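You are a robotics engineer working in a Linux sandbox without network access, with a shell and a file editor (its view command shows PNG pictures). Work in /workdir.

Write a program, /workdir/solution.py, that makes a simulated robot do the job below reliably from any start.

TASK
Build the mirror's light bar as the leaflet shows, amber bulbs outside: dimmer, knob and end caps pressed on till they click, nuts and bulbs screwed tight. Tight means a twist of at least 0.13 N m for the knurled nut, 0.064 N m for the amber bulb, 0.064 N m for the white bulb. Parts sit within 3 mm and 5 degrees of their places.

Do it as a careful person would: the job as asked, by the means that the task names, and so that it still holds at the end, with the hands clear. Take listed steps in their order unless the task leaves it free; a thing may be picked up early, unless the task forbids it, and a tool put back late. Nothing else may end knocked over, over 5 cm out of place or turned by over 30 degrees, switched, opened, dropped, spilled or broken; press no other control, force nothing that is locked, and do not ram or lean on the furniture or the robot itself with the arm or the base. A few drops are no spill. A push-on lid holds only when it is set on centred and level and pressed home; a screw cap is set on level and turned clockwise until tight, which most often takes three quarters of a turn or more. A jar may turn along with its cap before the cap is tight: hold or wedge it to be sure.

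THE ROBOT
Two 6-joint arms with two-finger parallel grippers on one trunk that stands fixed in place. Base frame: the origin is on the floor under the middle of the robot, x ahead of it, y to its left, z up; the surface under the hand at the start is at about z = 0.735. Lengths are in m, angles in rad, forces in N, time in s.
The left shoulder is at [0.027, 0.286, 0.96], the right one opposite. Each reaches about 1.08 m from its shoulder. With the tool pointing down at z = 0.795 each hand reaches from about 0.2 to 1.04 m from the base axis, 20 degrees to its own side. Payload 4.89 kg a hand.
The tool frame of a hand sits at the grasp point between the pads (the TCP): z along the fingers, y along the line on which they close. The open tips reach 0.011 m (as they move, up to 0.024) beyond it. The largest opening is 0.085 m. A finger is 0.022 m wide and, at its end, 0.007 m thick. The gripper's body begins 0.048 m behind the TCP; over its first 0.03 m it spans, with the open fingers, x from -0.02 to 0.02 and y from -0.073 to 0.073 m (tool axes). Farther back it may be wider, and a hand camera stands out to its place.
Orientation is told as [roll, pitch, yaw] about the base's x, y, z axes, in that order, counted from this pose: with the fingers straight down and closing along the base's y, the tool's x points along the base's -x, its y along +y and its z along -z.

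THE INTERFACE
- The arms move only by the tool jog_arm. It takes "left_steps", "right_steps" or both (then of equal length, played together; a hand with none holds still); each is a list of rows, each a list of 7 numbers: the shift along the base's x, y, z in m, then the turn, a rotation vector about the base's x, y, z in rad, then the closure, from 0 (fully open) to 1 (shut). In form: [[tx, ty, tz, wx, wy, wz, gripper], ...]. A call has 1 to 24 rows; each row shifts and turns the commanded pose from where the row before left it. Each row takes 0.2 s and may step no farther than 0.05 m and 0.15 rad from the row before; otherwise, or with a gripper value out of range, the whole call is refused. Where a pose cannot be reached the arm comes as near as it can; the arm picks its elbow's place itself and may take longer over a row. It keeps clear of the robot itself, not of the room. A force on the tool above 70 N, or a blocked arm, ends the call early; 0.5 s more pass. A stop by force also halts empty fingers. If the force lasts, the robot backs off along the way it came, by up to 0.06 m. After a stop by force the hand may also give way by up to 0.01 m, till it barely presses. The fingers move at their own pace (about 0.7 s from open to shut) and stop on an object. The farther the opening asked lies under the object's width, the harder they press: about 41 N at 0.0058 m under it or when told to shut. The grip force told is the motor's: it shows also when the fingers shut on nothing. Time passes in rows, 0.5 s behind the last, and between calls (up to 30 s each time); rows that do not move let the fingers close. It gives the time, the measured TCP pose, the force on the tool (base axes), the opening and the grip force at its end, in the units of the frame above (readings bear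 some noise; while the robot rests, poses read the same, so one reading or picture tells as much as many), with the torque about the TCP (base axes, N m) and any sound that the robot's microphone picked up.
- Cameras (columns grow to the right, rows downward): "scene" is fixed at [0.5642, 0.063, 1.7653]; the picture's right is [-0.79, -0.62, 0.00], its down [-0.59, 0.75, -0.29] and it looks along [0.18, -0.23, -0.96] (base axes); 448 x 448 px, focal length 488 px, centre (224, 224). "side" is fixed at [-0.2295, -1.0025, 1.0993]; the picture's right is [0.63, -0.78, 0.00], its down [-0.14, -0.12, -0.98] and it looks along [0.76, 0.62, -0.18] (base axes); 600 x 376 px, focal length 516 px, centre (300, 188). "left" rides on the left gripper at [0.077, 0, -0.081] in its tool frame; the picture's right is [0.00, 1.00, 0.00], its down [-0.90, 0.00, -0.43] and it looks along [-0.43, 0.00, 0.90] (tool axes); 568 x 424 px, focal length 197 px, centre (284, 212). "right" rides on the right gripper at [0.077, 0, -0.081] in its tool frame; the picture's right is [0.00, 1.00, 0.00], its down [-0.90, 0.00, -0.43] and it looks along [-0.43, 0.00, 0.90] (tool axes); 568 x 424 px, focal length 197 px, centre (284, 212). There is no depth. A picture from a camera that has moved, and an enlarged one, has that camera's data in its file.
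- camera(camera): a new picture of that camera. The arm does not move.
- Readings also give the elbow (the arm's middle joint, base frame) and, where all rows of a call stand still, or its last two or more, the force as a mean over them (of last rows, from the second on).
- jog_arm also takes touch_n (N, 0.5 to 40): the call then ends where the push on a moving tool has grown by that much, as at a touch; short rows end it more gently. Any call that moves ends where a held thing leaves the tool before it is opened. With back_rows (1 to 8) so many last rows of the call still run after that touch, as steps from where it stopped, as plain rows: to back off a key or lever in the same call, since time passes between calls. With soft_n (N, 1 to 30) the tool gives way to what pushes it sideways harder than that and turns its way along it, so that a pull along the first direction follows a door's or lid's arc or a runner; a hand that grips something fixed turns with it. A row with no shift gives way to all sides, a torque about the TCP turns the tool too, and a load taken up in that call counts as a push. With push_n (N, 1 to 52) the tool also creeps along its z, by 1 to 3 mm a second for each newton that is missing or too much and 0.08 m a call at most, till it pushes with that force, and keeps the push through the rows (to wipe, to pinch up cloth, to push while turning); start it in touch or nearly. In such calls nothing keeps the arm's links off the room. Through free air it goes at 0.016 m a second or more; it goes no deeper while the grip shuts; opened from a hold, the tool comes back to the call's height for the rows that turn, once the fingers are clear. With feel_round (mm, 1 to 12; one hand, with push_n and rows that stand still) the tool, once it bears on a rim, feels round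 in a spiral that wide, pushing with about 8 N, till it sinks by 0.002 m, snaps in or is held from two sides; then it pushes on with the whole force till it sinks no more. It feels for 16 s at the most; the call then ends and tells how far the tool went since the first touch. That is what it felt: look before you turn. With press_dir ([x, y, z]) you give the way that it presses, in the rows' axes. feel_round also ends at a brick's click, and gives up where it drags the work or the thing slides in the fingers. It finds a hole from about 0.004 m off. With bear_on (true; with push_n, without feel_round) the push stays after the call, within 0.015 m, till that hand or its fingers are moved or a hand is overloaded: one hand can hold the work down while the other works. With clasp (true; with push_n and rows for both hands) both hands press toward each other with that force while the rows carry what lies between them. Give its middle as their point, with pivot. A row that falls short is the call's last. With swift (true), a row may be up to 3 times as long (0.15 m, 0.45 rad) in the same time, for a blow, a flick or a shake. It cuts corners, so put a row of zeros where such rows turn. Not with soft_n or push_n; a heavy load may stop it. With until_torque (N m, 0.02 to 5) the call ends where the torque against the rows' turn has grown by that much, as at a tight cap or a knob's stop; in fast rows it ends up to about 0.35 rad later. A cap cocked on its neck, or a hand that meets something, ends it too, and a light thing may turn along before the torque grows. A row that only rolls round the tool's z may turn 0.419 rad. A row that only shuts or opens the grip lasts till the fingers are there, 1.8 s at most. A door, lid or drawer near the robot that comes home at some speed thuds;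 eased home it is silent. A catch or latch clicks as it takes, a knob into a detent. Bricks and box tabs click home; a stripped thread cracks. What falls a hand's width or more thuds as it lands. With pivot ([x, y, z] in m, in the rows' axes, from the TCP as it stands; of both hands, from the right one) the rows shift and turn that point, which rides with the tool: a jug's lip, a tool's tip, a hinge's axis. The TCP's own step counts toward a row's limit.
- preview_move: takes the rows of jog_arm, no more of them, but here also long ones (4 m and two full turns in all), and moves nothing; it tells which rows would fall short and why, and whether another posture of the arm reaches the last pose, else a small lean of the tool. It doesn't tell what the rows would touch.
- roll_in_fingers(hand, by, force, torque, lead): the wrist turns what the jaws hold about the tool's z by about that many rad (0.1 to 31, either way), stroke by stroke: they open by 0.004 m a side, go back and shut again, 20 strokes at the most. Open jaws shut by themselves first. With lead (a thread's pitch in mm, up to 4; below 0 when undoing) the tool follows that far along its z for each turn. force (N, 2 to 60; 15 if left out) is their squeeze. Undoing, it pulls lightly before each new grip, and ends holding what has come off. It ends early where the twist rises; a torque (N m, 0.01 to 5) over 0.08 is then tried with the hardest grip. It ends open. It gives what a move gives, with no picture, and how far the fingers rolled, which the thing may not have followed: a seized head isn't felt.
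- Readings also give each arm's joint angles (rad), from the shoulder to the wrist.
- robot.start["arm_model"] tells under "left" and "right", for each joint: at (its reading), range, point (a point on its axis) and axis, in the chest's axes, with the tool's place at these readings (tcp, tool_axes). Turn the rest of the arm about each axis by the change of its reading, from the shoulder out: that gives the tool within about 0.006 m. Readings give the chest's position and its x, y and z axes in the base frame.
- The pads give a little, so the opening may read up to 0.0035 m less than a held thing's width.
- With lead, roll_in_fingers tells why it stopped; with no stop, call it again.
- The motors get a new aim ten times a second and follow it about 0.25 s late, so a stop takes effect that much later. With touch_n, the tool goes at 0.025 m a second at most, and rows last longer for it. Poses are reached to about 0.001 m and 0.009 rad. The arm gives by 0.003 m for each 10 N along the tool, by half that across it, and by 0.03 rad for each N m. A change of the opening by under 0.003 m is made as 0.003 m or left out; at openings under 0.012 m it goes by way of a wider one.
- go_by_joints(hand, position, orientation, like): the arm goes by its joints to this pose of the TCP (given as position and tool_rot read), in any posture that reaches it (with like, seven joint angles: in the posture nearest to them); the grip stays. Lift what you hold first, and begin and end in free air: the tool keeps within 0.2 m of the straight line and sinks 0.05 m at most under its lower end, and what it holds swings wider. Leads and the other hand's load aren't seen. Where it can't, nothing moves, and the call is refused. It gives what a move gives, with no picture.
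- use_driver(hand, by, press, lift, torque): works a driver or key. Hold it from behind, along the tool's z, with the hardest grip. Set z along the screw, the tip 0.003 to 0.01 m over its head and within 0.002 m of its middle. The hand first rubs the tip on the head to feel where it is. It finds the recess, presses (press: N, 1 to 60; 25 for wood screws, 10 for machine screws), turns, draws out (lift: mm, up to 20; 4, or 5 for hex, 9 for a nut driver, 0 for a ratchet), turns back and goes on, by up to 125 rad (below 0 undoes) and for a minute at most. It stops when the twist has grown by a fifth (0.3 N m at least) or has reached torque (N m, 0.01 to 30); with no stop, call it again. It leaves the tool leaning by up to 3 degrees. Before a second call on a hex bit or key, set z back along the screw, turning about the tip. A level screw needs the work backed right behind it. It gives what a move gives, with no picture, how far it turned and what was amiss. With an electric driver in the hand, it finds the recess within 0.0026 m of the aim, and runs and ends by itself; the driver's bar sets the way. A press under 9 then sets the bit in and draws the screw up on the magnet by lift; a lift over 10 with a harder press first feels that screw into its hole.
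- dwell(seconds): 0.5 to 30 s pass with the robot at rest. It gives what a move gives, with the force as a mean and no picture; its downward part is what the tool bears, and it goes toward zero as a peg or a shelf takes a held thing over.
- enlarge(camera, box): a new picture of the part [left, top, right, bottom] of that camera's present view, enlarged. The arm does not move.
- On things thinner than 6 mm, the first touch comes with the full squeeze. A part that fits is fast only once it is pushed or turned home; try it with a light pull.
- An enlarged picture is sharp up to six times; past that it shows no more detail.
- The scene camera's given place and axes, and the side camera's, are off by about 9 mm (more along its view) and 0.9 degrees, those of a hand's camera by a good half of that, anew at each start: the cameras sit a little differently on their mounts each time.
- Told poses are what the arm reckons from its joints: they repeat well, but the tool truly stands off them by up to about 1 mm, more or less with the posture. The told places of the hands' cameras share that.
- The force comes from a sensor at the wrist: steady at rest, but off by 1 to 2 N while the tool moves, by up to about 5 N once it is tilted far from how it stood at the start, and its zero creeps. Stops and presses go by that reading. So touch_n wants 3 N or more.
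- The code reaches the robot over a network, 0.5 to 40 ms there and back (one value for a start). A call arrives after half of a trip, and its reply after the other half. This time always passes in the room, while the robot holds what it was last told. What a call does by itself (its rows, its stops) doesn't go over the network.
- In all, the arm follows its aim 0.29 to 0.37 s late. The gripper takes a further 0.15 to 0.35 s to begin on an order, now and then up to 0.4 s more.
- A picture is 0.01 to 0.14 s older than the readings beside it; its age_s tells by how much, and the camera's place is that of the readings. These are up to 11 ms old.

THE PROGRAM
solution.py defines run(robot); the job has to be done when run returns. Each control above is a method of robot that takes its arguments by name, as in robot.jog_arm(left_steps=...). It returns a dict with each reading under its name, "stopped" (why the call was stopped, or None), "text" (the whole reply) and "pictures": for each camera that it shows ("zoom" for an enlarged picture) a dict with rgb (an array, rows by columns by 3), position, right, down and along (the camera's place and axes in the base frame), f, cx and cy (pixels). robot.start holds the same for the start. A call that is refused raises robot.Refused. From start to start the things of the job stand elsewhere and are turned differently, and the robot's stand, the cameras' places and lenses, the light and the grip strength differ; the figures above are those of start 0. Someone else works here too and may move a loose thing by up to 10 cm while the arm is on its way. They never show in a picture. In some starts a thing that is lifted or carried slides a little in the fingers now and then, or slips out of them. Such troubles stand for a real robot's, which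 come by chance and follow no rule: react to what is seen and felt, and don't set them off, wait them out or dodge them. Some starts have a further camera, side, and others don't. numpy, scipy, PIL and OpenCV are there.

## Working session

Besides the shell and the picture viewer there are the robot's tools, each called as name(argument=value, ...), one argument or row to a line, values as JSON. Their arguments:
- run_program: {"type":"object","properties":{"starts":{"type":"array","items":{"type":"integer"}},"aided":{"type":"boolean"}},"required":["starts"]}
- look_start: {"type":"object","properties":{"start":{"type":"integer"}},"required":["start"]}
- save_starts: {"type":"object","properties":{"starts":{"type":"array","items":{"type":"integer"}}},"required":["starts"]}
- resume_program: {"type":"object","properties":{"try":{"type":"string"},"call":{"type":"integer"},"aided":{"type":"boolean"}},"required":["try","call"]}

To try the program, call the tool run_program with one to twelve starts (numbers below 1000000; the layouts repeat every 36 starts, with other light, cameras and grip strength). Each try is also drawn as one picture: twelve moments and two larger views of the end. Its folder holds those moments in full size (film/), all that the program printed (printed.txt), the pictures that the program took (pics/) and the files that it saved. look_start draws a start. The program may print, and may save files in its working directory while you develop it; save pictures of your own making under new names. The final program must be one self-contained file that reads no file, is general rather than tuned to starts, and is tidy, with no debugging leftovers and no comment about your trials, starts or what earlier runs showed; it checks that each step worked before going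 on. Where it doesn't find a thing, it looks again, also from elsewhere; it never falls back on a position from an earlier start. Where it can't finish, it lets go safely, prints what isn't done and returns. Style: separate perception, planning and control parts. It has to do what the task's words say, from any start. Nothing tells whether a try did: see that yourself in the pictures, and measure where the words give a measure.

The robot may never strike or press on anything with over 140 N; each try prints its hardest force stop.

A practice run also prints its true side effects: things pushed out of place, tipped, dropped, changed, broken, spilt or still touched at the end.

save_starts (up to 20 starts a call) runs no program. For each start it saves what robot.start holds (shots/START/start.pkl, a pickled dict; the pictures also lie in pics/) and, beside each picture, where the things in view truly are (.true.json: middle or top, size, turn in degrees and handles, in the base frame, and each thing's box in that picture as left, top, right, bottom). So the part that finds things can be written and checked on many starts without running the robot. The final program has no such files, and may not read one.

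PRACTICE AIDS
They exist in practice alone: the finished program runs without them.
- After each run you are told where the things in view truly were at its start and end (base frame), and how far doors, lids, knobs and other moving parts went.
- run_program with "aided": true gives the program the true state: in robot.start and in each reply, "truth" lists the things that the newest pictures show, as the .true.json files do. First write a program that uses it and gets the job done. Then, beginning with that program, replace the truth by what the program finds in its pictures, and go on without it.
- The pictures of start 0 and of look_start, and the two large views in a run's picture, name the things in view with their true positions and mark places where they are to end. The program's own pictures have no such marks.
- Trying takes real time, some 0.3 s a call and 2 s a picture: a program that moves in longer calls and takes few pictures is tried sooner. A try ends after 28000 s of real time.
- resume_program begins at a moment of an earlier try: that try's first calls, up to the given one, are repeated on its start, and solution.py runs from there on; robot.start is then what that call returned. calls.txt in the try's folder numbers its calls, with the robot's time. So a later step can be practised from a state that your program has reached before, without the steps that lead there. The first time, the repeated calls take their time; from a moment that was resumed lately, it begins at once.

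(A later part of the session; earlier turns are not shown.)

```bash
cd /workdir && cat src/00_base.py src/10_shapes.py src/11_kit.py src/20_view.py
```

```text
"""Build the mirror's light bar with two arms.

The file has four parts: the kit's geometry, perception, planning and control; the job's steps come last.
Lengths are in metres, angles in radians, poses are 4 x 4 matrices in the robot's base frame.
"""
import copy
import itertools
import re
from collections import Counter
from dataclasses import dataclass, field, replace
from functools import cached_property, lru_cache

import cv2
import numpy as np
from scipy.ndimage import binary_fill_holes, grey_opening
from scipy.optimize import least_squares
from scipy.spatial import ConvexHull
from scipy.spatial.transform import Rotation

MM = 0.001
DEG = np.pi / 180
TABLE = 0.735
EX, EY, UP = np.eye(3)
DOWN = np.diag([-1.0, 1.0, -1.0])
HANDS = ("right", "left")


class Setback(Exception):
    """A step did not work, but may be tried again."""


def unit(v):
    v = np.asarray(v, float)
    return v / np.maximum(np.linalg.norm(v, axis=-1, keepdims=True), 1e-12)


def turn(vector):
    return Rotation.from_rotvec(vector).as_matrix()


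def turn_vector(matrix):
    return Rotation.from_matrix(matrix[:3, :3]).as_rotvec()


def pose(position=(0, 0, 0), axes=None):
    T = np.eye(4)
    T[:3, 3] = position
    if axes is not None:
        T[:3, :3] = axes
    return T


def nudge(x):
    """The pose of a shift x[:3] and a turn x[3:6]."""
    return pose(x[:3], turn(x[3:6]))


def inverse(T):
    return pose(-T[:3, :3].T @ T[:3, 3], T[:3, :3].T)


def apply(T, points):
    """Points moved by a pose; with a stack of poses, one set of points for each."""
    return np.asarray(points) @ T[..., :3, :3].swapaxes(-1, -2) + (T[:3, 3] if T.ndim == 2 else T[..., None, :3, 3])


def shifted(T, shift):
    """A pose, or a stack of poses, moved without turning."""
    T = np.array(T)
    T[..., :3, 3] += shift
    return T


def slid(T, x):
    """A pose shifted by x[:3] and turned about the vertical by x[3]."""
    return pose(T[:3, 3] + x[:3], turn(UP * x[3]) @ T[:3, :3])


def heading(vector):
    return np.arctan2(vector[1], vector[0])


def angle_between(a, b):
    return np.arccos(np.clip(unit(a) @ unit(b), -1, 1))


def gap(A, B):
    """Distance between the origins of two poses."""
    return np.linalg.norm(A[:3, 3] - B[:3, 3])


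def ramp(value, low, high):
    return np.clip((value - low) / (high - low), 0, 1)


# ======================================================================================================================
# GEOMETRY: the parts of the kit and the gripper, as convex pieces
# ======================================================================================================================

def circle(radius, z, x=0.0, y=0.0, count=40):
    a = np.linspace(0, 2 * np.pi, count, endpoint=False)
    return np.c_[x + radius * np.cos(a), y + radius * np.sin(a), np.full(count, z)] * MM


def lathe(profile, x=0.0, y=0.0, count=40):
    """Points of a turned piece, from (radius, height) pairs in mm."""
    return np.vstack([circle(r, z, x, y, count) for r, z in profile])


def block(xs, ys, zs, bevel=0.0):
    """Corners of a box with bevelled edges, from its spans in mm."""
    spans = np.array([xs, ys, zs], float)
    middle, half = spans.mean(1), np.abs(spans[:, 1] - spans[:, 0]) / 2
    signs = np.array(list(itertools.product((-1, 1), repeat=3)))
    return np.vstack([middle + signs * (half - bevel * (1 - axis)) for axis in np.eye(3)]) * MM


def rod(a, b, radius):
    """Points of a round rod between two points in mm."""
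    a, b = np.array(a) * MM, np.array(b) * MM
    side = unit(np.cross(b - a, UP))
    ring = circle(radius, 0, count=12) @ np.array([side, np.cross(unit(b - a), side), unit(b - a)])
    return np.vstack([a + ring, b + ring])


def resample(points, pixels, step):
    """Evenly spaced points, and their outward normals in the picture, along a closed convex outline."""
    edges = np.roll(pixels, -1, 0) - pixels
    lengths = np.linalg.norm(edges, axis=1)
    run = np.r_[0, np.cumsum(lengths)]
    at = np.linspace(0, run[-1], int(np.clip(run[-1] / step, 8, 400)), endpoint=False)
    k = np.clip(np.searchsorted(run, at, side="right") - 1, 0, len(points) - 1)
    share = ((at - run[k]) / np.maximum(lengths[k], 1e-9))[:, None]
    normals = unit(edges[k][:, ::-1] * (1, -1))
    normals *= np.sign(np.sum(normals * (pixels[k] - pixels.mean(0)), 1, keepdims=True))
    return points[k] + share * (np.roll(points, -1, 0)[k] - points[k]), normals


def silhouette(points, project, step):
    """Points and normals along the outline of a convex set of points."""
    pixels = project(points)
    order = cv2.convexHull(pixels.astype(np.float32), returnPoints=False)[:, 0]
    return resample(points[order], pixels[order], step)


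def skin(points, spacing):
    """Points about `spacing` apart all over the surface of a convex piece, its corners among them."""
    hull = ConvexHull(points)
    cloud = [points[hull.vertices]]
    for triangle in points[hull.simplices]:
        n = int(np.linalg.norm(triangle - np.roll(triangle, 1, 0), axis=1).max() / spacing * 2) + 1
        cloud.append(np.array([(i, j, n - i - j) for i in range(n + 1) for j in range(n + 1 - i)]) @ triangle / n)
    cloud = np.vstack(cloud)
    return cloud[np.unique(np.round(cloud / spacing), axis=0, return_index=True)[1]]


# Tones: how a piece stands out from what is behind it.
PLAIN, DARK, PALE, YELLOW, BLUISH = 0, 1, -1, 2, -2


class Solid:
    """A convex piece."""

    def __init__(self, points, tone=DARK):
        hull = ConvexHull(points)
        self.points = points[hull.vertices]
        self.planes = np.unique(hull.equations.round(6), axis=0)
        self.tone = tone

    def moved(self, T, tone=None):
        other = copy.copy(self)
        other.points, other.planes = apply(T, self.points), self.planes @ inverse(T)
        other.tone = self.tone if tone is None else tone
        return other

    def top(self, xy):
        """The height of the upper surface over some places within its footprint."""
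        roof = self.planes[self.planes[:, 2] > 0.05]
        return (-(xy @ roof[:, :2].T + roof[:, 3]) / roof[:, 2]).min(1)

    def before(self, to_camera):
        """The corners of so much of the piece as lies in front of a camera."""
        depth = apply(to_camera, self.points)[:, 2] - 0.03
        front, back = self.points[depth > 0][:, None], self.points[depth <= 0]
        share = depth[depth > 0][:, None] / (depth[depth > 0][:, None] - depth[depth <= 0])
        return np.vstack([front[:, 0], (front + share[..., None] * (back - front)).reshape(-1, 3)])

    def entry(self, eye, points, margin):
        """Where the rays from the eye (0) through the points (1) enter the piece; infinite where they miss it."""
        outside = self.planes[:, :3] @ eye + self.planes[:, 3] - margin
        rate = (points - eye) @ self.planes[:, :3].T
        at = -outside / np.where(np.abs(rate) < 1e-12, 1e-12, rate)
        enter = np.where(rate < 0, at, 0).max(1)
        leave = np.where(rate >= 0, at, np.inf).min(1)
        return np.where(enter < leave, enter, np.inf)


class Bore:
    """What one sees through a row of round openings in a piece, the outermost first."""

    def __init__(self, piece, rims, tone=DARK):
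        self.piece, self.rims, self.tone = piece, rims, tone

    def outline(self, project, step):
        rings = [project(rim) for rim in self.rims]
        points, normals = [], []
        for i, rim in enumerate(self.rims):
            p, n = resample(rim, rings[i], step)
            pixels, keep = project(p), np.ones(len(p), bool)
            for other in rings[:i] + rings[i + 1:]:
                edges, to = np.roll(other, -1, 0) - other, pixels[:, None] - other
                side = edges[:, 0] * to[..., 1] - edges[:, 1] * to[..., 0]
                keep &= (side > 0).all(1) | (side < 0).all(1)
            points.append(p[keep])
            normals.append(n[keep])
        return np.vstack(points), np.vstack(normals)

    def faces(self, eye):
        rim = self.rims[0]
        return unit(np.cross(rim[1] - rim[0], rim[2] - rim[1])) @ unit(eye - rim.mean(0)) > 0.2


@dataclass
class Shape:
    solids: list
    bores: list = field(default_factory=list)

    @cached_property
    def points(self):
        return np.vstack([solid.points for solid in self.solids])

    @cached_property
    def middle(self):
        """The middle of the main piece."""
        return (self.solids[0].points.min(0) + self.solids[0].points.max(0)) / 2

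    @cached_property
    def skin(self):
        return np.vstack([skin(solid.points, 0.008) for solid in self.solids])

    def at(self, T, tone=None):
        """The solids of the shape at a pose."""
        return [solid.moved(T, tone) for solid in self.solids]


# The rail's frame: x along it, z up from its underside. The kit's sizes are in mm.
SOCKETS = (-142.5, -47.5, 47.5, 142.5)
STUDS = (-95.0, 95.0)
CAP_PLACES = (-197.5, 197.5)
BASE_TOP, COVER_HEIGHT, SOCKET_TOP = 15.0, 26.0, 70.0
COVER_TOP = BASE_TOP + COVER_HEIGHT
RACK_HOLES = (-120.0, -40.0, 40.0, 120.0)
RACK_TOP = 25.0
GLOBE, BULB_TIP = 22.0, 60.0
BULB_LEAN = 16.4 * DEG


def rail_shape():
    solids, bores = [Solid(block((-207, 207), (-30, 30), (0, BASE_TOP), 0.5), PALE)], []
    for x in SOCKETS:
        solids.append(Solid(lathe([(13.5, BASE_TOP), (13.5, 66), (11.5, SOCKET_TOP)], x, count=28), PALE))
        bores.append(Bore(solids[-1], [circle(8.5, SOCKET_TOP, x), circle(7.5, 65, x)], YELLOW))
    solids += [Solid(lathe([(2.5, BASE_TOP), (2.5, 52)], x, count=8), PLAIN) for x in STUDS]
    solids += [Solid(lathe([(1.75, BASE_TOP), (1.75, 21.8), (0.8, 23)], x, count=12)) for x in (-13, 13)]
    solids += [Solid(lathe([(3, BASE_TOP), (3, 24.7), (1.8, 26)], x, y, 12)) for x in CAP_PLACES for y in (-17, 17)]
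    solids += [Solid(rod((side * 45, y, BASE_TOP + 1), (side * 128, y, BASE_TOP + 1), 1))
               for side in (-1, 1) for y in (-19, 19)]
    return Shape(solids, bores)


def cover_shape():
    body = Solid(block((-188, 188), (-29, 29), (0, COVER_HEIGHT), 0.3), PLAIN)
    holes = [(x, 14.4) for x in SOCKETS] + [(x, 3.6) for x in STUDS] + [(0, 4.3)]
    return Shape([body], [Bore(body, [circle(r, COVER_HEIGHT, x), circle(r, COVER_HEIGHT - 3, x)]) for x, r in holes])


def rack_shape():
    body = Solid(block((-150, 150), (-22.5, 22.5), (0, RACK_TOP), 0.3), PLAIN)
    return Shape([body], [Bore(body, [circle(6.7, RACK_TOP, x)]) for x in RACK_HOLES])


def rosette_shape():
    body = Solid(lathe([(23, 0), (23, 6.8), (20, 9.3), (14.6, 10)]), YELLOW)
    return Shape([body], [Bore(body, [circle(14.6, 10), circle(14.6, 0)], BLUISH)])


def bulb_shape(tone):
    """The origin is the globe's middle; the screw base points along -z."""
    globe = [(GLOBE * np.cos(a), GLOBE * np.sin(a)) for a in np.linspace(-35, 89, 12) * DEG]
    neck = [(18, -12.7), (14, -20.5), (11.2, -29), (10, -39)]
    return Shape([Solid(lathe(globe, count=28), tone)]
                 + [Solid(lathe(neck[i:i + 2], count=20), PALE) for i in range(3)]
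                 + [Solid(lathe([(7, -39), (7, 5 - BULB_TIP), (2.5, -BULB_TIP)], count=16), PLAIN)])


SHAPES = {
    "rail": rail_shape(),
    "cover": cover_shape(),
    "rack": rack_shape(),
    "dimmer": Shape([Solid(block((-22, 22), (-15, 15), (0, 18), 0.7)),
                     Solid(lathe([(3, 18), (3, 39), (2, 40)], count=12), PALE)]),
    "nut": Shape([Solid(lathe([(9.4, 0), (9.4, 12), (8, 14.5), (5, 16.2), (0.5, 16.8)]), YELLOW)]),
    "knob": Shape([Solid(lathe([(12, 0), (12, 14.5), (10.5, 16)]))]),
    "cap": Shape([Solid(block((-29, 29), (-8.5, 8.5), (0, 28), 1.5))]),
    "rosette": rosette_shape(),
    "sleeve": Shape([Solid(lathe([(17.5, 0), (17.5, 22)]))]),
    "amber bulb": bulb_shape(YELLOW),
    "white bulb": bulb_shape(PALE),
}

FULL_OPENING = 0.085


def finger_reach(opening):
    """How far the finger tips stand beyond the TCP."""
    return np.sqrt(0.0575 ** 2 - (0.037 - (FULL_OPENING - opening) / 2) ** 2) - 0.033


def gripper_pieces(opening):
    """Convex point sets in the tool's frame: the two pads, the fingers' links, the body, the camera and the wrist."""
    w, tip = opening / 2 / MM, finger_reach(opening) / MM

    def prism(outline, half, side=1):
        return np.array([(x, side * y, z) for y, z in outline for x in (-half, half)]) * MM

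    knuckle = (57 + 0.24 * w, -66 - 0.5 * w)
    pad = [(w, tip), (w + 7, tip), (w + 12, tip - 37.5), (w, tip - 37.5)]
    link = [(w + 3, tip - 37.5), (w + 12, tip - 36), (w + 31, tip - 47), (knuckle[0] + 5, knuckle[1] - 5), (20, -90)]
    lever = [(w + 2, tip - 44), (w + 13, tip - 44), (20, -82), (7, -74)]
    return ([prism(pad, 11, side) for side in (-1, 1)]
            + [prism(link, 14, side) for side in (-1, 1)] + [prism(lever, 19.5, side) for side in (-1, 1)]
            + [block((-20, 20), (-22, 22), (-95, -62)),
               block((-57, -20), (-18, 18), (-112, -73)),
               block((30, 104), (-8, 8), (-130, -100)),
               block((63, 105), (-17, 17), (-122, -82)),
               lathe([(30, -72), (39, -90), (40, -190)], count=16)])


@lru_cache(maxsize=None)
def gripper_skin(opening):
    pieces = gripper_pieces(opening)
    return np.vstack([skin(points, spacing * MM) for points, spacing in zip(pieces, [5] * 2 + [10] * 4 + [14] * 5)])


# ======================================================================================================================
# PERCEPTION
# ======================================================================================================================

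CAMERA_ON_TOOL = pose((0.077, 0, -0.0817), Rotation.from_matrix(
    np.array([[0, 1, 0], [-0.9026, 0, -0.4305], [-0.4305, 0, 0.9026]]).T).as_matrix())


class View:
    """A picture of a hand's camera, with the hand's pose. `mounts` holds each camera's pose on its tool."""

    def __init__(self, picture, hand, tool, opening, mounts):
        self.rgb = np.ascontiguousarray(picture["rgb"])
        self.f = float(picture["f"])
        self.centre = np.array([picture["cx"], picture["cy"]], float) - 0.5
        self.hand, self.tool, self.opening, self.mounts = hand, tool, opening, mounts
        self.size = np.array(self.rgb.shape[1::-1])
        self.darkness = -(self.smooth.min(2) / 160) ** 1.25
        self.yellowness = self.smooth @ np.array([0.5, 0.5, -1], np.float32) / 120 + 0.7 * self.darkness
        self.masked_for, self.mask = None, None

    @property
    def smooth(self):
        return cv2.GaussianBlur(self.rgb.astype(np.float32), (0, 0), 0.8)

    @property
    def clear(self):
        """A mask of the pixels that the gripper surely leaves free."""
        mount = self.mounts[self.hand]
        if self.masked_for is not mount:
            margin = 0.006 if mount is CAMERA_ON_TOOL else 0.0012
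            self.masked_for, self.mask = mount, np.ones(self.rgb.shape[:2], np.uint8)
            for points in gripper_pieces(self.opening)[:7]:
                grown = (points[:, None] + margin * np.vstack([np.eye(3), -np.eye(3)])).reshape(-1, 3)
                self.paint(self.mask, apply(self.tool, grown), 0)
        return self.mask

    @cached_property
    def tints(self):
        """For each colour of the kit and of the bench, how much each pixel has it (0 to 255)."""
        r, g, b = self.smooth[::3, ::3].reshape(-1, 3).T
        greyish = (b > 0.99 * r) & (b > 0.96 * g) & (b < 1.45 * r) & (g > 75) & (g < 205)
        bench = np.median(np.c_[r, g, b][greyish], 0) if greyish.any() else np.array([135, 146, 154], np.float32)
        red, light, blue = np.moveaxis(np.log(self.smooth / bench + 0.03), 2, 0)
        warm, yellow = red - light, light - blue
        plain = ramp(np.abs(warm) + np.abs(yellow), 0.42, 0.26)
        shares = {"black": ramp(light, -0.2, -0.8) * plain,
                  "brass": ramp(yellow, 0.38, 0.52) * ramp(warm, 0.05, 0.15),
                  "amber": ramp(yellow, 0.55, 0.8) * ramp(warm, 0.12, 0.2) * ramp(light, -0.7, -0.4),
                  "wood": ramp(yellow, 0.2, 0.28) * ramp(warm, 0.1, 0.16),
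                  "green": ramp(warm, -0.2, -0.32) * ramp(yellow, 0.0, 0.1),
                  "white": ramp(light, 0.08, 0.26) * ramp(np.abs(warm - 0.06) + np.abs(yellow - 0.05), 0.22, 0.11),
                  "glare": ramp(light, 0.22, 0.36),
                  "tape": ramp(light, 0.1, 0.2) * ramp(warm, 0.2, 0.15) * ramp(np.abs(yellow - 0.45), 0.35, 0.25),
                  "bare": (ramp(light, -0.68, -0.55) * ramp(light + 2 * np.maximum(warm, -0.05), 0.36, 0.28)
                           * ramp(np.abs(warm + 0.03), 0.17, 0.12) * ramp(np.abs(yellow - 0.07), 0.22, 0.16))}
        return {name: np.round(255 * share).astype(np.uint8) for name, share in shares.items()}

    @property
    def camera(self):
        return self.tool @ self.mounts[self.hand]

    def pixels(self, in_camera):
        return self.centre + self.f * in_camera[..., :2] / np.maximum(in_camera[..., 2:], 0.005)

    def project(self, points):
        return self.pixels(apply(inverse(self.camera), points))

    def on_plane(self, pixels, z):
        rays = np.concatenate([(pixels - self.centre) / self.f, np.ones_like(pixels[..., :1])], -1)
        rays = rays @ self.camera[:3, :3].T
        return self.camera[:3, 3] + rays * (z - self.camera[2, 3]) / np.minimum(rays[..., 2:], -1e-3)

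    def scale(self, point):
        """Pixels for each metre at a point."""
        return self.f / max(apply(inverse(self.camera), point)[2], 0.02)

    def sample(self, image, pixels, nearest=False):
        values = cv2.remap(image, np.atleast_2d(pixels[..., 0]).astype(np.float32),
                           np.atleast_2d(pixels[..., 1]).astype(np.float32),
                           cv2.INTER_NEAREST if nearest else cv2.INTER_LINEAR, borderMode=cv2.BORDER_CONSTANT)
        return values if pixels.ndim > 2 else values[0]

    def tint(self, name, pixels):
        """How much some pixels have a tint (0 to 1)."""
        return self.sample(self.tints[name], pixels) / np.float32(255)

    def ink(self, pixels, tones):
        """Along each row of pixels, what is higher within a piece of that row's tone than around it."""
        darkness, yellowness = self.sample(self.darkness, pixels), self.sample(self.yellowness, pixels)
        return np.sign(tones)[:, None] * np.where(np.abs(tones)[:, None] == YELLOW, yellowness, darkness)

    def beside(self, solids):
        """A mask of the pixels that neither the gripper nor any of some solids covers."""
        mask, to_camera = self.clear.copy(), inverse(self.camera)
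        for solid in solids:
            if len(corners := solid.before(to_camera)):
                self.paint(mask, corners, 0)
        return mask

    def shows(self, points):
        return self.sample(self.clear, self.project(points), nearest=True) > 0

    def around(self, points, solids):
        """Those of some solids that overlap a set of points in the picture, or nearly do."""
        pixels, margin = self.project(points), 0.006 * self.scale(points[0])
        low, high = pixels.min(0) - margin, pixels.max(0) + margin
        spans = ((solid, self.project(solid.points)) for solid in solids)
        return [solid for solid, span in spans if np.all(span.max(0) > low) and np.all(span.min(0) < high)]

    def paint(self, image, points, value):
        """Fill the outline of a convex set of points."""
        hull = cv2.convexHull(np.clip(self.project(points), -2e4, 2e4).astype(np.float32))
        cv2.fillConvexPoly(image, np.round(hull * 16).astype(np.int32), value, shift=4)


@dataclass
class Edges:
    """Points of a shape's outline, with where the picture shows them."""
    points: np.ndarray
    normals: np.ndarray
    found: np.ndarray
    tried: int


def visible_outline(view, shape, to_camera, blockers):
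    """Points, normals and tones of the outlines of a shape that nothing hides."""
    def project(points):
        return view.pixels(apply(to_camera, points))

    eye = inverse(to_camera)[:3, 3]
    rows = [np.zeros((0, 6))]
    for piece in shape.solids + shape.bores:
        is_bore = isinstance(piece, Bore)
        if piece.tone and is_bore and piece.faces(eye) and apply(to_camera, piece.rims[0])[:, 2].min() > 0.01:
            points, normals = piece.outline(project, 3.0)
        elif piece.tone and not is_bore and len(corners := piece.before(to_camera)):
            points, normals = silhouette(corners, project, 3.0)
        else:
            continue
        keep = np.all((project(points) > 2) & (project(points) < view.size - 3), 1)
        for other in shape.solids + blockers:
            if not keep.any():
                break
            if other is not piece and not (is_bore and other is piece.piece):
                limit = np.inf if other.tone == piece.tone and not is_bore else 0.997
                keep[keep] = ~(other.entry(eye, points[keep], 0.0002) < limit)
        rows.append(np.c_[points, normals, np.full(len(points), piece.tone)][keep])
    rows = np.vstack(rows)
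    return rows[:, :3], rows[:, 3:5], rows[:, 5]


def find_edges(view, shape, to_camera, reach, blockers=(), in_hand=False):
    """Search the picture across a shape's outline, up to `reach` to either side."""
    points, normals, tones = visible_outline(view, shape, to_camera, list(blockers))
    if not len(points):
        return Edges(points, normals, np.zeros((0, 2)), 0)
    in_camera = apply(to_camera, points)
    pixels = view.pixels(in_camera)
    widths = np.maximum(reach * view.f / in_camera[:, 2], 2.5)[:, None]
    offsets = np.arange(-np.ceil(widths.max()) - 2, np.ceil(widths.max()) + 2.1, 0.5)
    line = pixels[:, None] + offsets[:, None] * normals[:, None]
    along = normals[:, None, ::-1] * (1, -1)
    ink = sum(view.ink(line + k * along, tones) for k in (-1, 0, 1)) / 3
    free = view.sample(np.ones_like(view.clear) if in_hand else view.clear, line, nearest=True) > 0
    free &= np.all((line > 1) & (line < view.size - 2), 2)
    drop = (ink[:, :-4] - ink[:, 4:]) * (free[:, :-4] & free[:, 4:])
    offsets = offsets[2:-2]
    peaks = (drop >= np.roll(drop, 1, 1)) & (drop >= np.roll(drop, -1, 1)) & (np.abs(offsets) <= widths)
    merit = np.sqrt(np.maximum(drop, 0)) * peaks * (1 - 0.5 * (offsets / widths) ** 2)
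    best = np.clip(merit.argmax(1), 1, len(offsets) - 2)
    rows = np.arange(len(points))
    before, top, after = drop[rows, best - 1], drop[rows, best], drop[rows, best + 1]
    offset = offsets[best] + 0.25 * (before - after) / np.minimum(before - 2 * top + after, -1e-6)
    seen = free[:, free.shape[1] // 2]
    good = seen & (top > 0.045) & (merit[rows, best] > 0)
    return Edges(points[good], normals[good], (pixels + offset[:, None] * normals)[good], int(seen.sum()))


@dataclass
class Sighting:
    """A shape in a view; `to_camera` gives its pose in the camera's frame for the numbers being fitted."""
    view: View
    shape: Shape
    to_camera: callable
    blockers: tuple = ()
    in_hand: bool = False


@dataclass
class Fit:
    x: np.ndarray
    support: float
    count: int
    spread: np.ndarray


def fit_edges(sightings, sigmas, reaches):
    """Find the numbers, near zero within their sigmas, that lay the shapes' outlines on the pictures' edges."""
    sigmas = np.asarray(sigmas, float)
    x, normal = np.zeros(len(sigmas)), np.eye(len(sigmas))
    for reach in reaches:
        edges = [find_edges(s.view, s.shape, s.to_camera(x * sigmas), reach, s.blockers, s.in_hand) for s in sightings]
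        tried = sum(e.tried for e in edges)
        if sum(len(e.points) for e in edges) < 8:
            return Fit(x * sigmas, 0.0, 0, sigmas)
        scales = np.concatenate([s.view.f / apply(s.to_camera(x * sigmas), e.points)[:, 2]
                                 for s, e in zip(sightings, edges)])

        def misses(x):
            return np.concatenate([
                np.sum((s.view.pixels(apply(s.to_camera(x * sigmas), e.points)) - e.found) * e.normals, 1)
                for s, e in zip(sightings, edges)])

        noise = np.hypot(0.7, 0.0002 * scales)
        miss = misses(x)
        jacobian = np.array([(misses(x + 1e-3 * axis) - miss) * 1e3 for axis in np.eye(len(x))]).T
        step = np.zeros(len(x))
        for width in np.geomspace(0.7, 0.2, 6):
            weight = 1 / (1 + ((miss + jacobian @ step) / np.maximum(width * reach * scales, 0.6)) ** 2) ** 2
            weight /= 4 * noise ** 2
            normal = jacobian.T @ (weight[:, None] * jacobian) + np.eye(len(x))
            step = -np.linalg.solve(normal, jacobian.T @ (weight * miss) + x)
        x = x + step
    close = np.abs(misses(x)) < np.hypot(1.0, 0.0005 * scales)
    return Fit(x * sigmas, close.sum() / max(tried, 1), int(close.sum()),
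               np.sqrt(np.diag(np.linalg.inv(normal))) * sigmas)
```

```bash
cd /workdir && cat src/22_find.py src/24_parts.py
```

```text
class Grid:
    """A patch of the bench in square cells, rows along x and columns along y."""

    def __init__(self, low, high, cell=0.002):
        self.low, self.cell = np.array(low[:2], float), cell
        xs, ys = (np.arange(a, b, cell) for a, b in zip(low[:2], high[:2]))
        self.xy = np.stack(np.meshgrid(xs, ys, indexing="ij"), -1)
        self.shape = self.xy.shape[:2]

    def index(self, points):
        cells = np.round((np.asarray(points)[..., :2] - self.low) / self.cell).astype(int)
        return tuple(np.clip(cells[..., k], 0, self.shape[k] - 1) for k in (0, 1))

    def pixels(self, view, z):
        camera = view.camera
        across = (self.xy[:, :1, :1] - camera[0, 3]) * camera[0, :3] + (z - camera[2, 3]) * camera[2, :3]
        along = (self.xy[:1, :, 1:] - camera[1, 3]) * camera[1, :3]
        return view.pixels(across.astype(np.float32) + along.astype(np.float32)).astype(np.float32)

    def footprint(self, points):
        mask = np.zeros(self.shape, np.uint8)
        hull = cv2.convexHull(((points[:, 1::-1] - self.low[::-1]) / self.cell).astype(np.float32))
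        cv2.fillConvexPoly(mask, np.round(hull * 16).astype(np.int32), 1, shift=4)
        return mask > 0

    def kernel(self, test, reach):
        """An averaging filter over the cells, at (x, y) in mm from its middle, that pass the test."""
        span = np.arange(-int(reach * MM / self.cell) - 1, int(reach * MM / self.cell) + 2) * self.cell / MM
        mask = test(*np.meshgrid(span, span, indexing="ij")).astype(np.float32)
        return mask / mask.sum()

    def annulus(self, inner, outer):
        return self.kernel(lambda x, y: (np.hypot(x, y) >= inner) & (np.hypot(x, y) <= outer), outer)

    def peaks(self, score, least, apart, count):
        """Cells where a score has its highest local tops."""
        size = 2 * int(apart / self.cell) + 1
        cells = np.argwhere((score >= cv2.dilate(score, np.ones((size, size)))) & (score > least))
        return [tuple(c) for c in sorted(cells, key=lambda c: -score[tuple(c)])[:count]]


BENCH = Grid((0.36, -0.9), (1.26, 0.6))


def correlate(image, kernel):
    return cv2.filter2D(image, -1, kernel, borderType=cv2.BORDER_REPLICATE)


def flat(xy, yaw=0.0, height=0.0):
    return pose((xy[0], xy[1], TABLE + height), turn(UP * yaw))


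# For the long parts: the places and the height of their holes, and the radii of a hole's core and of its rim.
HOLE_ROWS = {"rail": (SOCKETS, SOCKET_TOP - 1, 5, (9.5, 12)),
             "cover": (SOCKETS, COVER_HEIGHT - 1, 11, (17, 23)),
             "rack": (RACK_HOLES, RACK_TOP, 5, (10, 16))}


def hole_contrast(view, kind, grid):
    """How much each cell looks like one of a long part's dark holes."""
    _, height, core, rim = HOLE_ROWS[kind]
    pixels = grid.pixels(view, TABLE + height * MM)
    ink = -np.log(view.sample(view.smooth.min(2), pixels) + 40)
    seen = view.sample(np.ones_like(view.clear), pixels, nearest=True)
    ring = correlate(ink, grid.annulus(*rim))
    uneven = np.sqrt(np.maximum(correlate(ink * ink, grid.annulus(*rim)) - ring ** 2, 0))
    return (correlate(ink, grid.annulus(0, core)) - ring - 0.7 * uneven) * cv2.erode(seen, np.ones((11, 11)))


def hole_rows(view, kind):
    """Guesses (contrast, pose) at a long part, from a row of dark holes in one picture; two of them may be hidden."""
    places = np.array(HOLE_ROWS[kind][0]) * MM
    score = hole_contrast(view, kind, BENCH)
    loose = np.clip(cv2.dilate(score, np.ones((3, 3))), 0, 0.8)
    guesses = []
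    for a, b in itertools.combinations([BENCH.xy[spot] for spot in BENCH.peaks(score, 0.3, 0.012, 30)], 2):
        for first, last in itertools.combinations(places, 2):
            along = (b - a) / (last - first)
            if abs(np.linalg.norm(along) - 1) < 0.06:
                holes = a + (places - first)[:, None] * along
                guesses.append((loose[BENCH.index(holes)].sum(), flat(holes.mean(0), heading(along * np.sign(along[1])))))
    return guesses


def fit_on_bench(views, shape, guess, reaches, sigmas=(0.01, 0.01, 0.0003, 1e-5, 1e-5, 0.1), others=()):
    """Refine a pose among other solids, in turns about the base's axes. Gives the pose and the fit."""
    def placed(x):
        return pose(guess[:3, 3] + x[:3], turn(x[3:]) @ guess[:3, :3])

    points, back = apply(guess, shape.points), inverse(guess)
    fit = fit_edges([Sighting(view, shape, lambda x, to_camera=inverse(view.camera): to_camera @ placed(x),
                              [solid.moved(back) for solid in view.around(points, others)])
                     for view in views], sigmas, np.array(reaches) * MM)
    return placed(fit.x), fit


def long_part_guesses(views, kind):
    """Pairs of a pose and the view that suggests it, the likeliest first."""
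    guesses = sorted(((*guess, view) for view in views for guess in hole_rows(view, kind)), key=lambda g: -g[0])
    return [guess[1:] for guess in guesses]


def find_rail(views, shape):
    """The rail's rough pose, or None. Each picture is taken by itself, so the cameras need no calibration."""
    for guess, view in long_part_guesses(views, "rail")[:60]:
        place, fit = fit_on_bench([view], shape, guess, (6, 3, 2, 1.5), (0.01, 0.01, 0.005, 0.01, 0.01, 0.05))
        if fit.support > 0.7 and fit.count > 100:
            return flat(place[:2, 3], heading(place[:, 0]))
    return None


@dataclass(eq=False)
class Thing:
    kind: str
    pose: np.ndarray
    merit: float = 1.0  # how well the pictures agree with it
    evidence: float = 0.0  # how strongly they speak against its being the other way up

    @property
    def shape(self):
        return SHAPES[self.kind]

    @property
    def middle(self):
        return apply(self.pose, self.shape.middle)

    @property
    def points(self):
        return apply(self.pose, self.shape.points)

    @property
    def samples(self):
        """A few points all around it."""
        return self.points[::max(len(self.points) // 30, 1)]

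    @property
    def upright(self):
        return self.pose[2, 2] > 0.9

    @property
    def propped(self):
        """Whether it rests on something else than the bare bench alone."""
        rests = [resting(self.kind, roll)[2, 2] for roll, _, _ in RESTS.get(self.kind, [(0, 0, 0)])]
        return self.points[:, 2].min() > TABLE + 0.004 or np.abs(np.abs(rests) - abs(self.pose[2, 2])).min() > 0.1

    def solids(self, tone=None):
        return self.shape.at(self.pose, tone)

    def overlaps(self, other):
        """Whether one of the two has its middle, or much of its main piece, within the other's main piece."""
        def inside(a, b):
            points = apply(inverse(b.pose) @ a.pose, (a.shape.solids[0].points + a.shape.middle) / 2)
            planes = b.shape.solids[0].planes
            return np.mean(np.all(points @ planes[:, :3].T + planes[:, 3] < 0, 1)) > 0.15
        return inside(self, other) or inside(other, self)


def lattice(xs, ys, zs):
    return np.array(list(itertools.product(xs, ys, zs))) * MM


def bulb_marks(tint):
    return [(tint, lathe([(14, 4), (8, 12)], count=10), 1), ("white", lathe([(5, -20), (4, -32)], count=6), 0.6)]


# Points within each kind of part, with the tint that pictures show there and its weight; below 0: they don't show it.
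MARKS = {
    "cover": [("bare", lattice(np.linspace(-180, 180, 19), (-20, 20), (20,)), -1)],
    "rack": [("wood", lattice(np.linspace(-144, 144, 19), (-14, 14), (22,)), 1)],
    "dimmer": [("green", lattice((-17, -8, 0, 8, 17), (-9, 0, 9), (4, 9, 14)), 1)],
    "cap": [("black", lattice((-24, -12, 0, 12, 24), (-4, 4), (5, 14, 23)), 1)],
    "nut": [("brass", lathe([(5, 4), (5, 10)], count=8), 1)],
    "knob": [("black", lathe([(8, 4), (8, 12)], count=8), 1)],
    "sleeve": [("black", lathe([(14.5, 7), (14.5, 15)], count=12), 1)],
    "rosette": [("brass", circle(18.8, 6, count=20), 1), ("brass", circle(4, 5, count=6), -0.7)],
    "amber bulb": bulb_marks("amber"),
    "white bulb": bulb_marks("white"),
}


def resting(kind, roll):
    """A part's pose on the bench, with its middle over the origin, when it is rolled about its own x axis."""
    axes, shape = turn(EX * roll), SHAPES[kind]
    return pose(np.r_[-(axes @ shape.middle)[:2], -(shape.points @ axes.T)[:, 2].min()], axes)


# How each kind may rest on the bench: the roll, the number of headings to try over a full turn, and how likely it is.
RESTS = {
    "dimmer": [(90 * DEG, 24, 1.0), (0, 24, 0.95)],
    "cap": [(90 * DEG, 24, 1.0), (0, 24, 1.0)],
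    "nut": [(0, 1, 1.0), (90 * DEG, 12, 0.85)],
    "knob": [(0, 1, 1.0), (90 * DEG, 12, 0.85)],
    "sleeve": [(0, 1, 1.0), (90 * DEG, 24, 0.9)],
    "rosette": [(0, 1, 1.0), (180 * DEG, 1, 0.95)],
    "amber bulb": [(90 * DEG - BULB_LEAN, 24, 1.0)],
    "white bulb": [(90 * DEG - BULB_LEAN, 24, 1.0)],
}


def tint_map(masks, tint, height):
    """Where all of some views show a tint in their masked pixels, on a level plane over the bench."""
    lack, count = np.zeros((2, *BENCH.shape), np.float32)
    for view, mask in masks.items():
        pixels = BENCH.pixels(view, TABLE + height)
        seen = view.sample(mask, pixels, nearest=True)
        lack += (1 - view.tint(tint, pixels)) ** 2 * seen
        count += seen
    return (1 - np.sqrt(lack / np.maximum(count, 1))) * (count > 0)


def stencil(points):
    """A filter that takes the mean over some places around a cell."""
    cells = np.round(points[:, :2] / BENCH.cell).astype(int)
    reach = np.abs(cells).max()
    kernel = np.zeros((2 * reach + 1,) * 2, np.float32)
    np.add.at(kernel, tuple((cells + reach).T), 1 / len(cells))
    return kernel


def guess_parts(masks, kind):
    """Guesses at parts of a kind: where their tints fill their footprint, but not its surroundings."""
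    guesses = []
    for roll, headings, likely in RESTS[kind]:
        rest = resting(kind, roll)
        height = apply(rest, SHAPES[kind].middle)[2]
        maps = {tint: tint_map(masks, tint, height) for tint in {mark[0] for mark in MARKS[kind]}}
        rim, outward = silhouette(apply(rest, SHAPES[kind].solids[0].points), lambda points: points[:, :2], 0.004)
        marks = [(tint, apply(rest, points), weight) for tint, points, weight in MARKS[kind]]
        marks.append((marks[0][0], rim + 0.007 * np.c_[outward, 0 * rim[:, 0]], -sum(max(m[2], 0) for m in marks)))
        best, yaws = np.zeros((2, *BENCH.shape), np.float32)
        for yaw in np.arange(headings) * 2 * np.pi / headings:
            score = sum(weight * correlate(maps[tint], stencil(points @ turn(UP * yaw).T)) for tint, points, weight in marks)
            yaws[score > best] = yaw
            best = np.maximum(best, score)
        for cell in BENCH.peaks(best, 0.15, 0.012, 40):
            for reverse in (0, np.pi) if kind == "dimmer" and roll else (0,):
                guesses.append(Thing(kind, flat(BENCH.xy[cell], yaws[cell] + reverse) @ rest, likely))
    return guesses


def settle(views, guess, turns, shifts):
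    """For each turn of a guess about its middle, the shift where its outline has the most contrast; the best first."""
    about, views, scored = pose(guess.middle), best_views(views, guess, 4), []
    for axes in turns:
        place, score = about @ pose(axes=axes) @ inverse(about) @ guess.pose, np.zeros(len(shifts))
        for view in views:
            points, normals, tones = visible_outline(view, guess.shape, inverse(view.camera) @ place, [])
            if len(points):
                pixels = view.project(apply(place, points)[:, None] + shifts)
                step = normals[:, None] * max(0.002 * view.scale(guess.middle), 2)
                score += np.clip(view.ink(pixels - step, tones) - view.ink(pixels + step, tones), 0, 0.3).mean(0)
        scored.append((score.max(), shifted(place, shifts[score.argmax()])))
    return [Thing(guess.kind, place) for _, place in sorted(scored, key=lambda pair: -pair[0])]


def settle_on_bench(views, guess):
    yaws = (0,) if guess.upright and guess.kind not in ("cap", "dimmer") else np.arange(-3, 4) * 14 * DEG
    return settle(views, guess, [turn(UP * yaw) for yaw in yaws], lattice(range(-12, 13, 2), range(-12, 13, 2), (0,)))[0]


def purity(views, thing, others):
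    """How well the pictures show a part's tints where it stands (0 to 1); None where no picture shows the place."""
    shares = []
    for view in views:
        hiding, eye = view.around(thing.points, others), view.camera[:3, 3]
        share, facing = 1.0, unit(eye - thing.middle) @ thing.pose[:3, 2]
        second_hidden = abs(facing) < 0.5 if thing.kind == "rosette" else thing.upright  # its hole, or a bulb's neck
        for tint, points, weight in MARKS[thing.kind][:1 if second_hidden else 2]:
            points = apply(thing.pose, points)
            seen = view.shows(points)
            for solid in hiding:
                seen &= solid.entry(eye, points, 0.001) > 0.97
            if seen.mean() < 0.5:
                break
            alike = (tint, "glare") if tint == "brass" and weight > 0 else (tint,)  # brass may mirror a lamp
            found = np.max([view.tint(name, view.project(points[seen])) for name in alike], 0).mean()
            share *= 1 - abs(weight) * (1 - found if weight > 0 else found)
        else:
            shares.append(share)
    return float(np.median(shares)) if shares else None


def best_views(views, thing, count):
    """The nearest views that show all or most of a part."""
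    shown = {view: view.shows(thing.points[::5]).mean() for view in views}
    return sorted((view for view in views if shown[view] > 0.65),
                  key=lambda view: -view.scale(thing.middle) * shown[view] ** 4)[:count]


# How far a part may be from a guess (shifts, then turns) when it rests on the bench, and when something props it up.
ON_BENCH = (0.005, 0.005, 0.0003, 1e-5, 1e-5, 0.2)
PROPPED = (0.005, 0.005, 0.003, 0.15, 0.15, 0.3)


def refit_part(views, guess, others, sigmas=ON_BENCH):
    """A part fitted to the pictures from a guess; its merit tells how well edges and tints agree with it."""
    views = best_views(views, guess, 6)
    if not views:
        return replace(guess, merit=0.0)
    place, fit = fit_on_bench(views, guess.shape, guess.pose, (4, 3, 2, 1.5), sigmas, others)
    pure = purity(views, Thing(guess.kind, place), others) or 0
    return replace(guess, pose=place, merit=fit.support * np.sqrt(pure) * (1 - 0.25 / len(views) ** 2))


def refit_around(views, guess, others, sigmas=ON_BENCH):
    """Like refit_part; but a weak fit may have caught on a wrong edge, so it is also tried from a little to each side."""
    best = refit_part(views, guess, others, sigmas)
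    for distance in (3, 7):
        if 0.2 < best.merit < 0.65:
            shifts = circle(distance, 0, count=4) @ turn(UP * heading(best.pose[:, 0])).T
            tries = [refit_part(views, replace(best, pose=shifted(best.pose, shift)), others, sigmas) for shift in shifts]
            best = max([best] + tries, key=lambda thing: thing.merit + 0.05 * (thing is best))
    return best


# Black parts that only their holes tell top from bottom: the holes' places, and the half spans of the faces, in mm.
HOLED_FACES = {"cap": ((-17, 17), (25, 5)), "knob": ((0,), (7, 7))}


def hole_evidence(view, thing, others):
    """Above 0 if the picture shows holes in a part's bottom face, below 0 if it shows that face plain."""
    places, (long, short) = HOLED_FACES[thing.kind]
    face, eye = apply(thing.pose, lattice(range(-long, long + 1, 2), range(-short, short + 1, 2), (0,))), view.camera[:3, 3]
    facing = unit(eye - face.mean(0)) @ -thing.pose[:3, 2]
    hidden = any((solid.entry(eye, face, 0.001) < 0.99).any() for solid in view.around(face, others))
    if facing < 0.25 or hidden or not view.shows(face).all():
        return 0.0
    light, shifts = view.smooth.mean(2), lattice(range(-3, 4), range(-3, 4), (0,))[:, None]

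    def ring(radius, x):
        return view.sample(light, view.project(apply(thing.pose, circle(radius, 0, x, count=16) + shifts)))

    ratio = np.mean([ring(1.5, x).mean(1) / np.maximum(np.percentile(ring(6, x), 30, axis=1), 1) for x in places], 0).min()
    return (1 - 2 * ramp(ratio, 0.65, 0.95)) * ramp(facing * view.scale(thing.middle), 200, 700)


def dome_evidence(view, thing):
    """Above 0 if the picture shows a rosette's top face domed, below 0 if it shows that face evenly shaded and flat."""
    facing = unit(view.camera[:3, 3] - thing.middle) @ thing.pose[:3, 2]
    if facing < 0.6 or not view.shows(thing.samples).all():
        return 0.0
    light = np.log(view.smooth[..., :2].mean(2) + 10)
    rings = [view.sample(light, view.project(apply(thing.pose, circle(r, 9, count=24)))) for r in (17, 18.8, 20.6)]
    return (2 * ramp(np.percentile(np.ptp(rings, axis=0), 65), 0.05, 0.15) - 1) * ramp(facing * view.scale(thing.middle), 500, 1000)


def right_way_up(views, thing, others):
    """A part, turned over if all pictures so far speak for that."""
    over = replace(thing, pose=thing.pose @ pose(2 * thing.shape.middle, turn(EX * np.pi)))
    evidence = thing.evidence
    if thing.kind in HOLED_FACES:
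        evidence += sum(hole_evidence(view, thing, others) - hole_evidence(view, over, others) for view in views)
    elif thing.kind == "rosette":
        evidence += sum(dome_evidence(view, thing) - dome_evidence(view, over) for view in views)
    return replace(over, evidence=-evidence) if evidence < -0.1 else replace(thing, evidence=evidence)


def find_long_part(views, kind, others):
    """The cover or the rack among other solids, or None."""
    guesses, fitted = [], []
    for guess, _ in long_part_guesses(views, kind):
        if len(guesses) < 10 and all(gap(guess, other) > 0.02 for other in guesses):
            guesses.append(guess)
            place, fit = fit_on_bench(views, SHAPES[kind], guess, (6, 3, 2, 1.5), others=others)
            if fit.support > 0.35:
                fitted.append(Thing(kind, place, fit.support * (purity(views, Thing(kind, place), others) or 0) ** 2))
    return max(fitted, key=lambda thing: thing.merit, default=None)


def find_parts(views, wanted, known):
    """The best matches to the wanted parts (a list of kinds) that stand apart from the known things."""
    others = [solid for thing in known for solid in thing.solids()]
    masks = {view: view.beside(others) for view in views}
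    guesses = [guess for kind in set(wanted) for guess in guess_parts(masks, kind)]
    guesses += [Thing(kind, rack.pose @ pose((x * MM, 0, RACK_TOP * MM + 0.04)))
                for rack in known if rack.kind == "rack" for x in RACK_HOLES for kind in set(wanted) if "bulb" in kind]
    fitted = []
    for guess in guesses:
        if not any(map(guess.overlaps, known)) and (purity(best_views(views, guess, 6), guess, others) or 0) > 0.2:
            settled = settle_on_bench(views, guess)
            for sigmas, likely in [(ON_BENCH, 1.0)] + [(PROPPED, 0.85)] * ("bulb" in guess.kind):
                fitted.append(refit_around(views, settled, others, sigmas))
                fitted[-1].merit *= likely * guess.merit
    found, wanted = [], list(wanted)
    for thing in sorted(fitted, key=lambda thing: -thing.merit):
        if thing.merit > 0.4 and thing.kind in wanted and not any(map(thing.overlaps, found + known)):
            found.append(right_way_up(views, thing, others))
            wanted.remove(thing.kind)
    return found


def blobs(views, kind, screens):
    """Points over the bench where, beside some solids, all pictures show a patch of a part's tint and size."""
    masks, heights = {view: view.beside(screens) for view in views}, np.arange(8, 100, 6) * MM
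    radius = np.ptp(SHAPES[kind].solids[0].points, axis=0).max() / 2 / MM
    patch, around = BENCH.annulus(0, radius), BENCH.annulus(radius + 4, radius + 10)
    maps = (tint_map(masks, MARKS[kind][0][0], height) for height in heights)
    scores = np.dstack([correlate(tints, patch) - correlate(tints, around) for tints in maps])
    return [np.r_[BENCH.xy[cell], TABLE + heights[scores[cell].argmax()]] for cell in BENCH.peaks(scores.max(2), 0.12, 0.02, 6)]


def find_stray(views, kind, known):
    """A part that has come to rest in any pose, on the bench or on the known things; or None."""
    alike = [thing for thing in known if thing.kind in MARKS and MARKS[thing.kind][0][0] == MARKS[kind][0][0]]
    others = [solid for thing in known for solid in thing.solids()]
    turns, shifts = Rotation.random(300, random_state=0).as_matrix(), lattice(*[range(-9, 10, 3)] * 3)
    fitted = []
    for point in blobs(views, kind, others) + blobs(views, kind, [solid for thing in alike for solid in thing.solids()]):
        guesses = settle(views, Thing(kind, pose(point - SHAPES[kind].middle)), turns, shifts)[:5]
        best = max((refit_part(views, guess, others, PROPPED) for guess in guesses), key=lambda thing: thing.merit)
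        fitted.append(refit_around(views, best, others, PROPPED))
    fitted = [thing for thing in fitted if thing.merit > 0.45 and not any(map(thing.overlaps, alike))]
    return right_way_up(views, max(fitted, key=lambda thing: thing.merit), others) if fitted else None


def fit_held(view, kind, held):
    """Refine the pose of a part in the tool's frame: it may slide along the pads, most of all downward. Gives the fit too."""
    shape, down = SHAPES[kind], -view.tool[2, :3]
    pivot = pose(apply(held, np.zeros(3) if "bulb" in kind else shape.middle), turn(EY * np.arctan2(down[0], down[2])))
    wobble = 0.1 if "bulb" in kind else 0.01
    fingers = [Solid(points).moved(inverse(held)) for points in gripper_pieces(view.opening)[:6]]
    to_camera = inverse(view.mounts[view.hand])

    def placed(x):
        return pivot @ nudge(x) @ inverse(pivot) @ held

    fit = fit_edges([Sighting(view, shape, lambda x: to_camera @ placed(x), fingers, in_hand=True)],
                    (0.0008, 0.0005, 0.004, wobble, 0.1 if "bulb" in kind else 0.03, wobble), np.array([3, 2, 1.2, 1]) * MM)
    return placed(fit.x), fit


def find_on_axis(views, kind, place, top, others):
    """A part that stands at a place, or up to `top` above it; its merit is the share of its outline that shows there."""
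    fitted = []
    for height in np.arange(0, top + 0.002, 0.004):
        found, fit = fit_on_bench(views, SHAPES[kind], shifted(place, height * UP), (2.5, 1.5, 1.2),
                                  (0.001, 0.001, 0.001, 0.02, 0.02, 0.01), others)
        fitted.append(Thing(kind, found, fit.support * (fit.count > 15) - 3 * height))
    return max(fitted, key=lambda thing: thing.merit)
```

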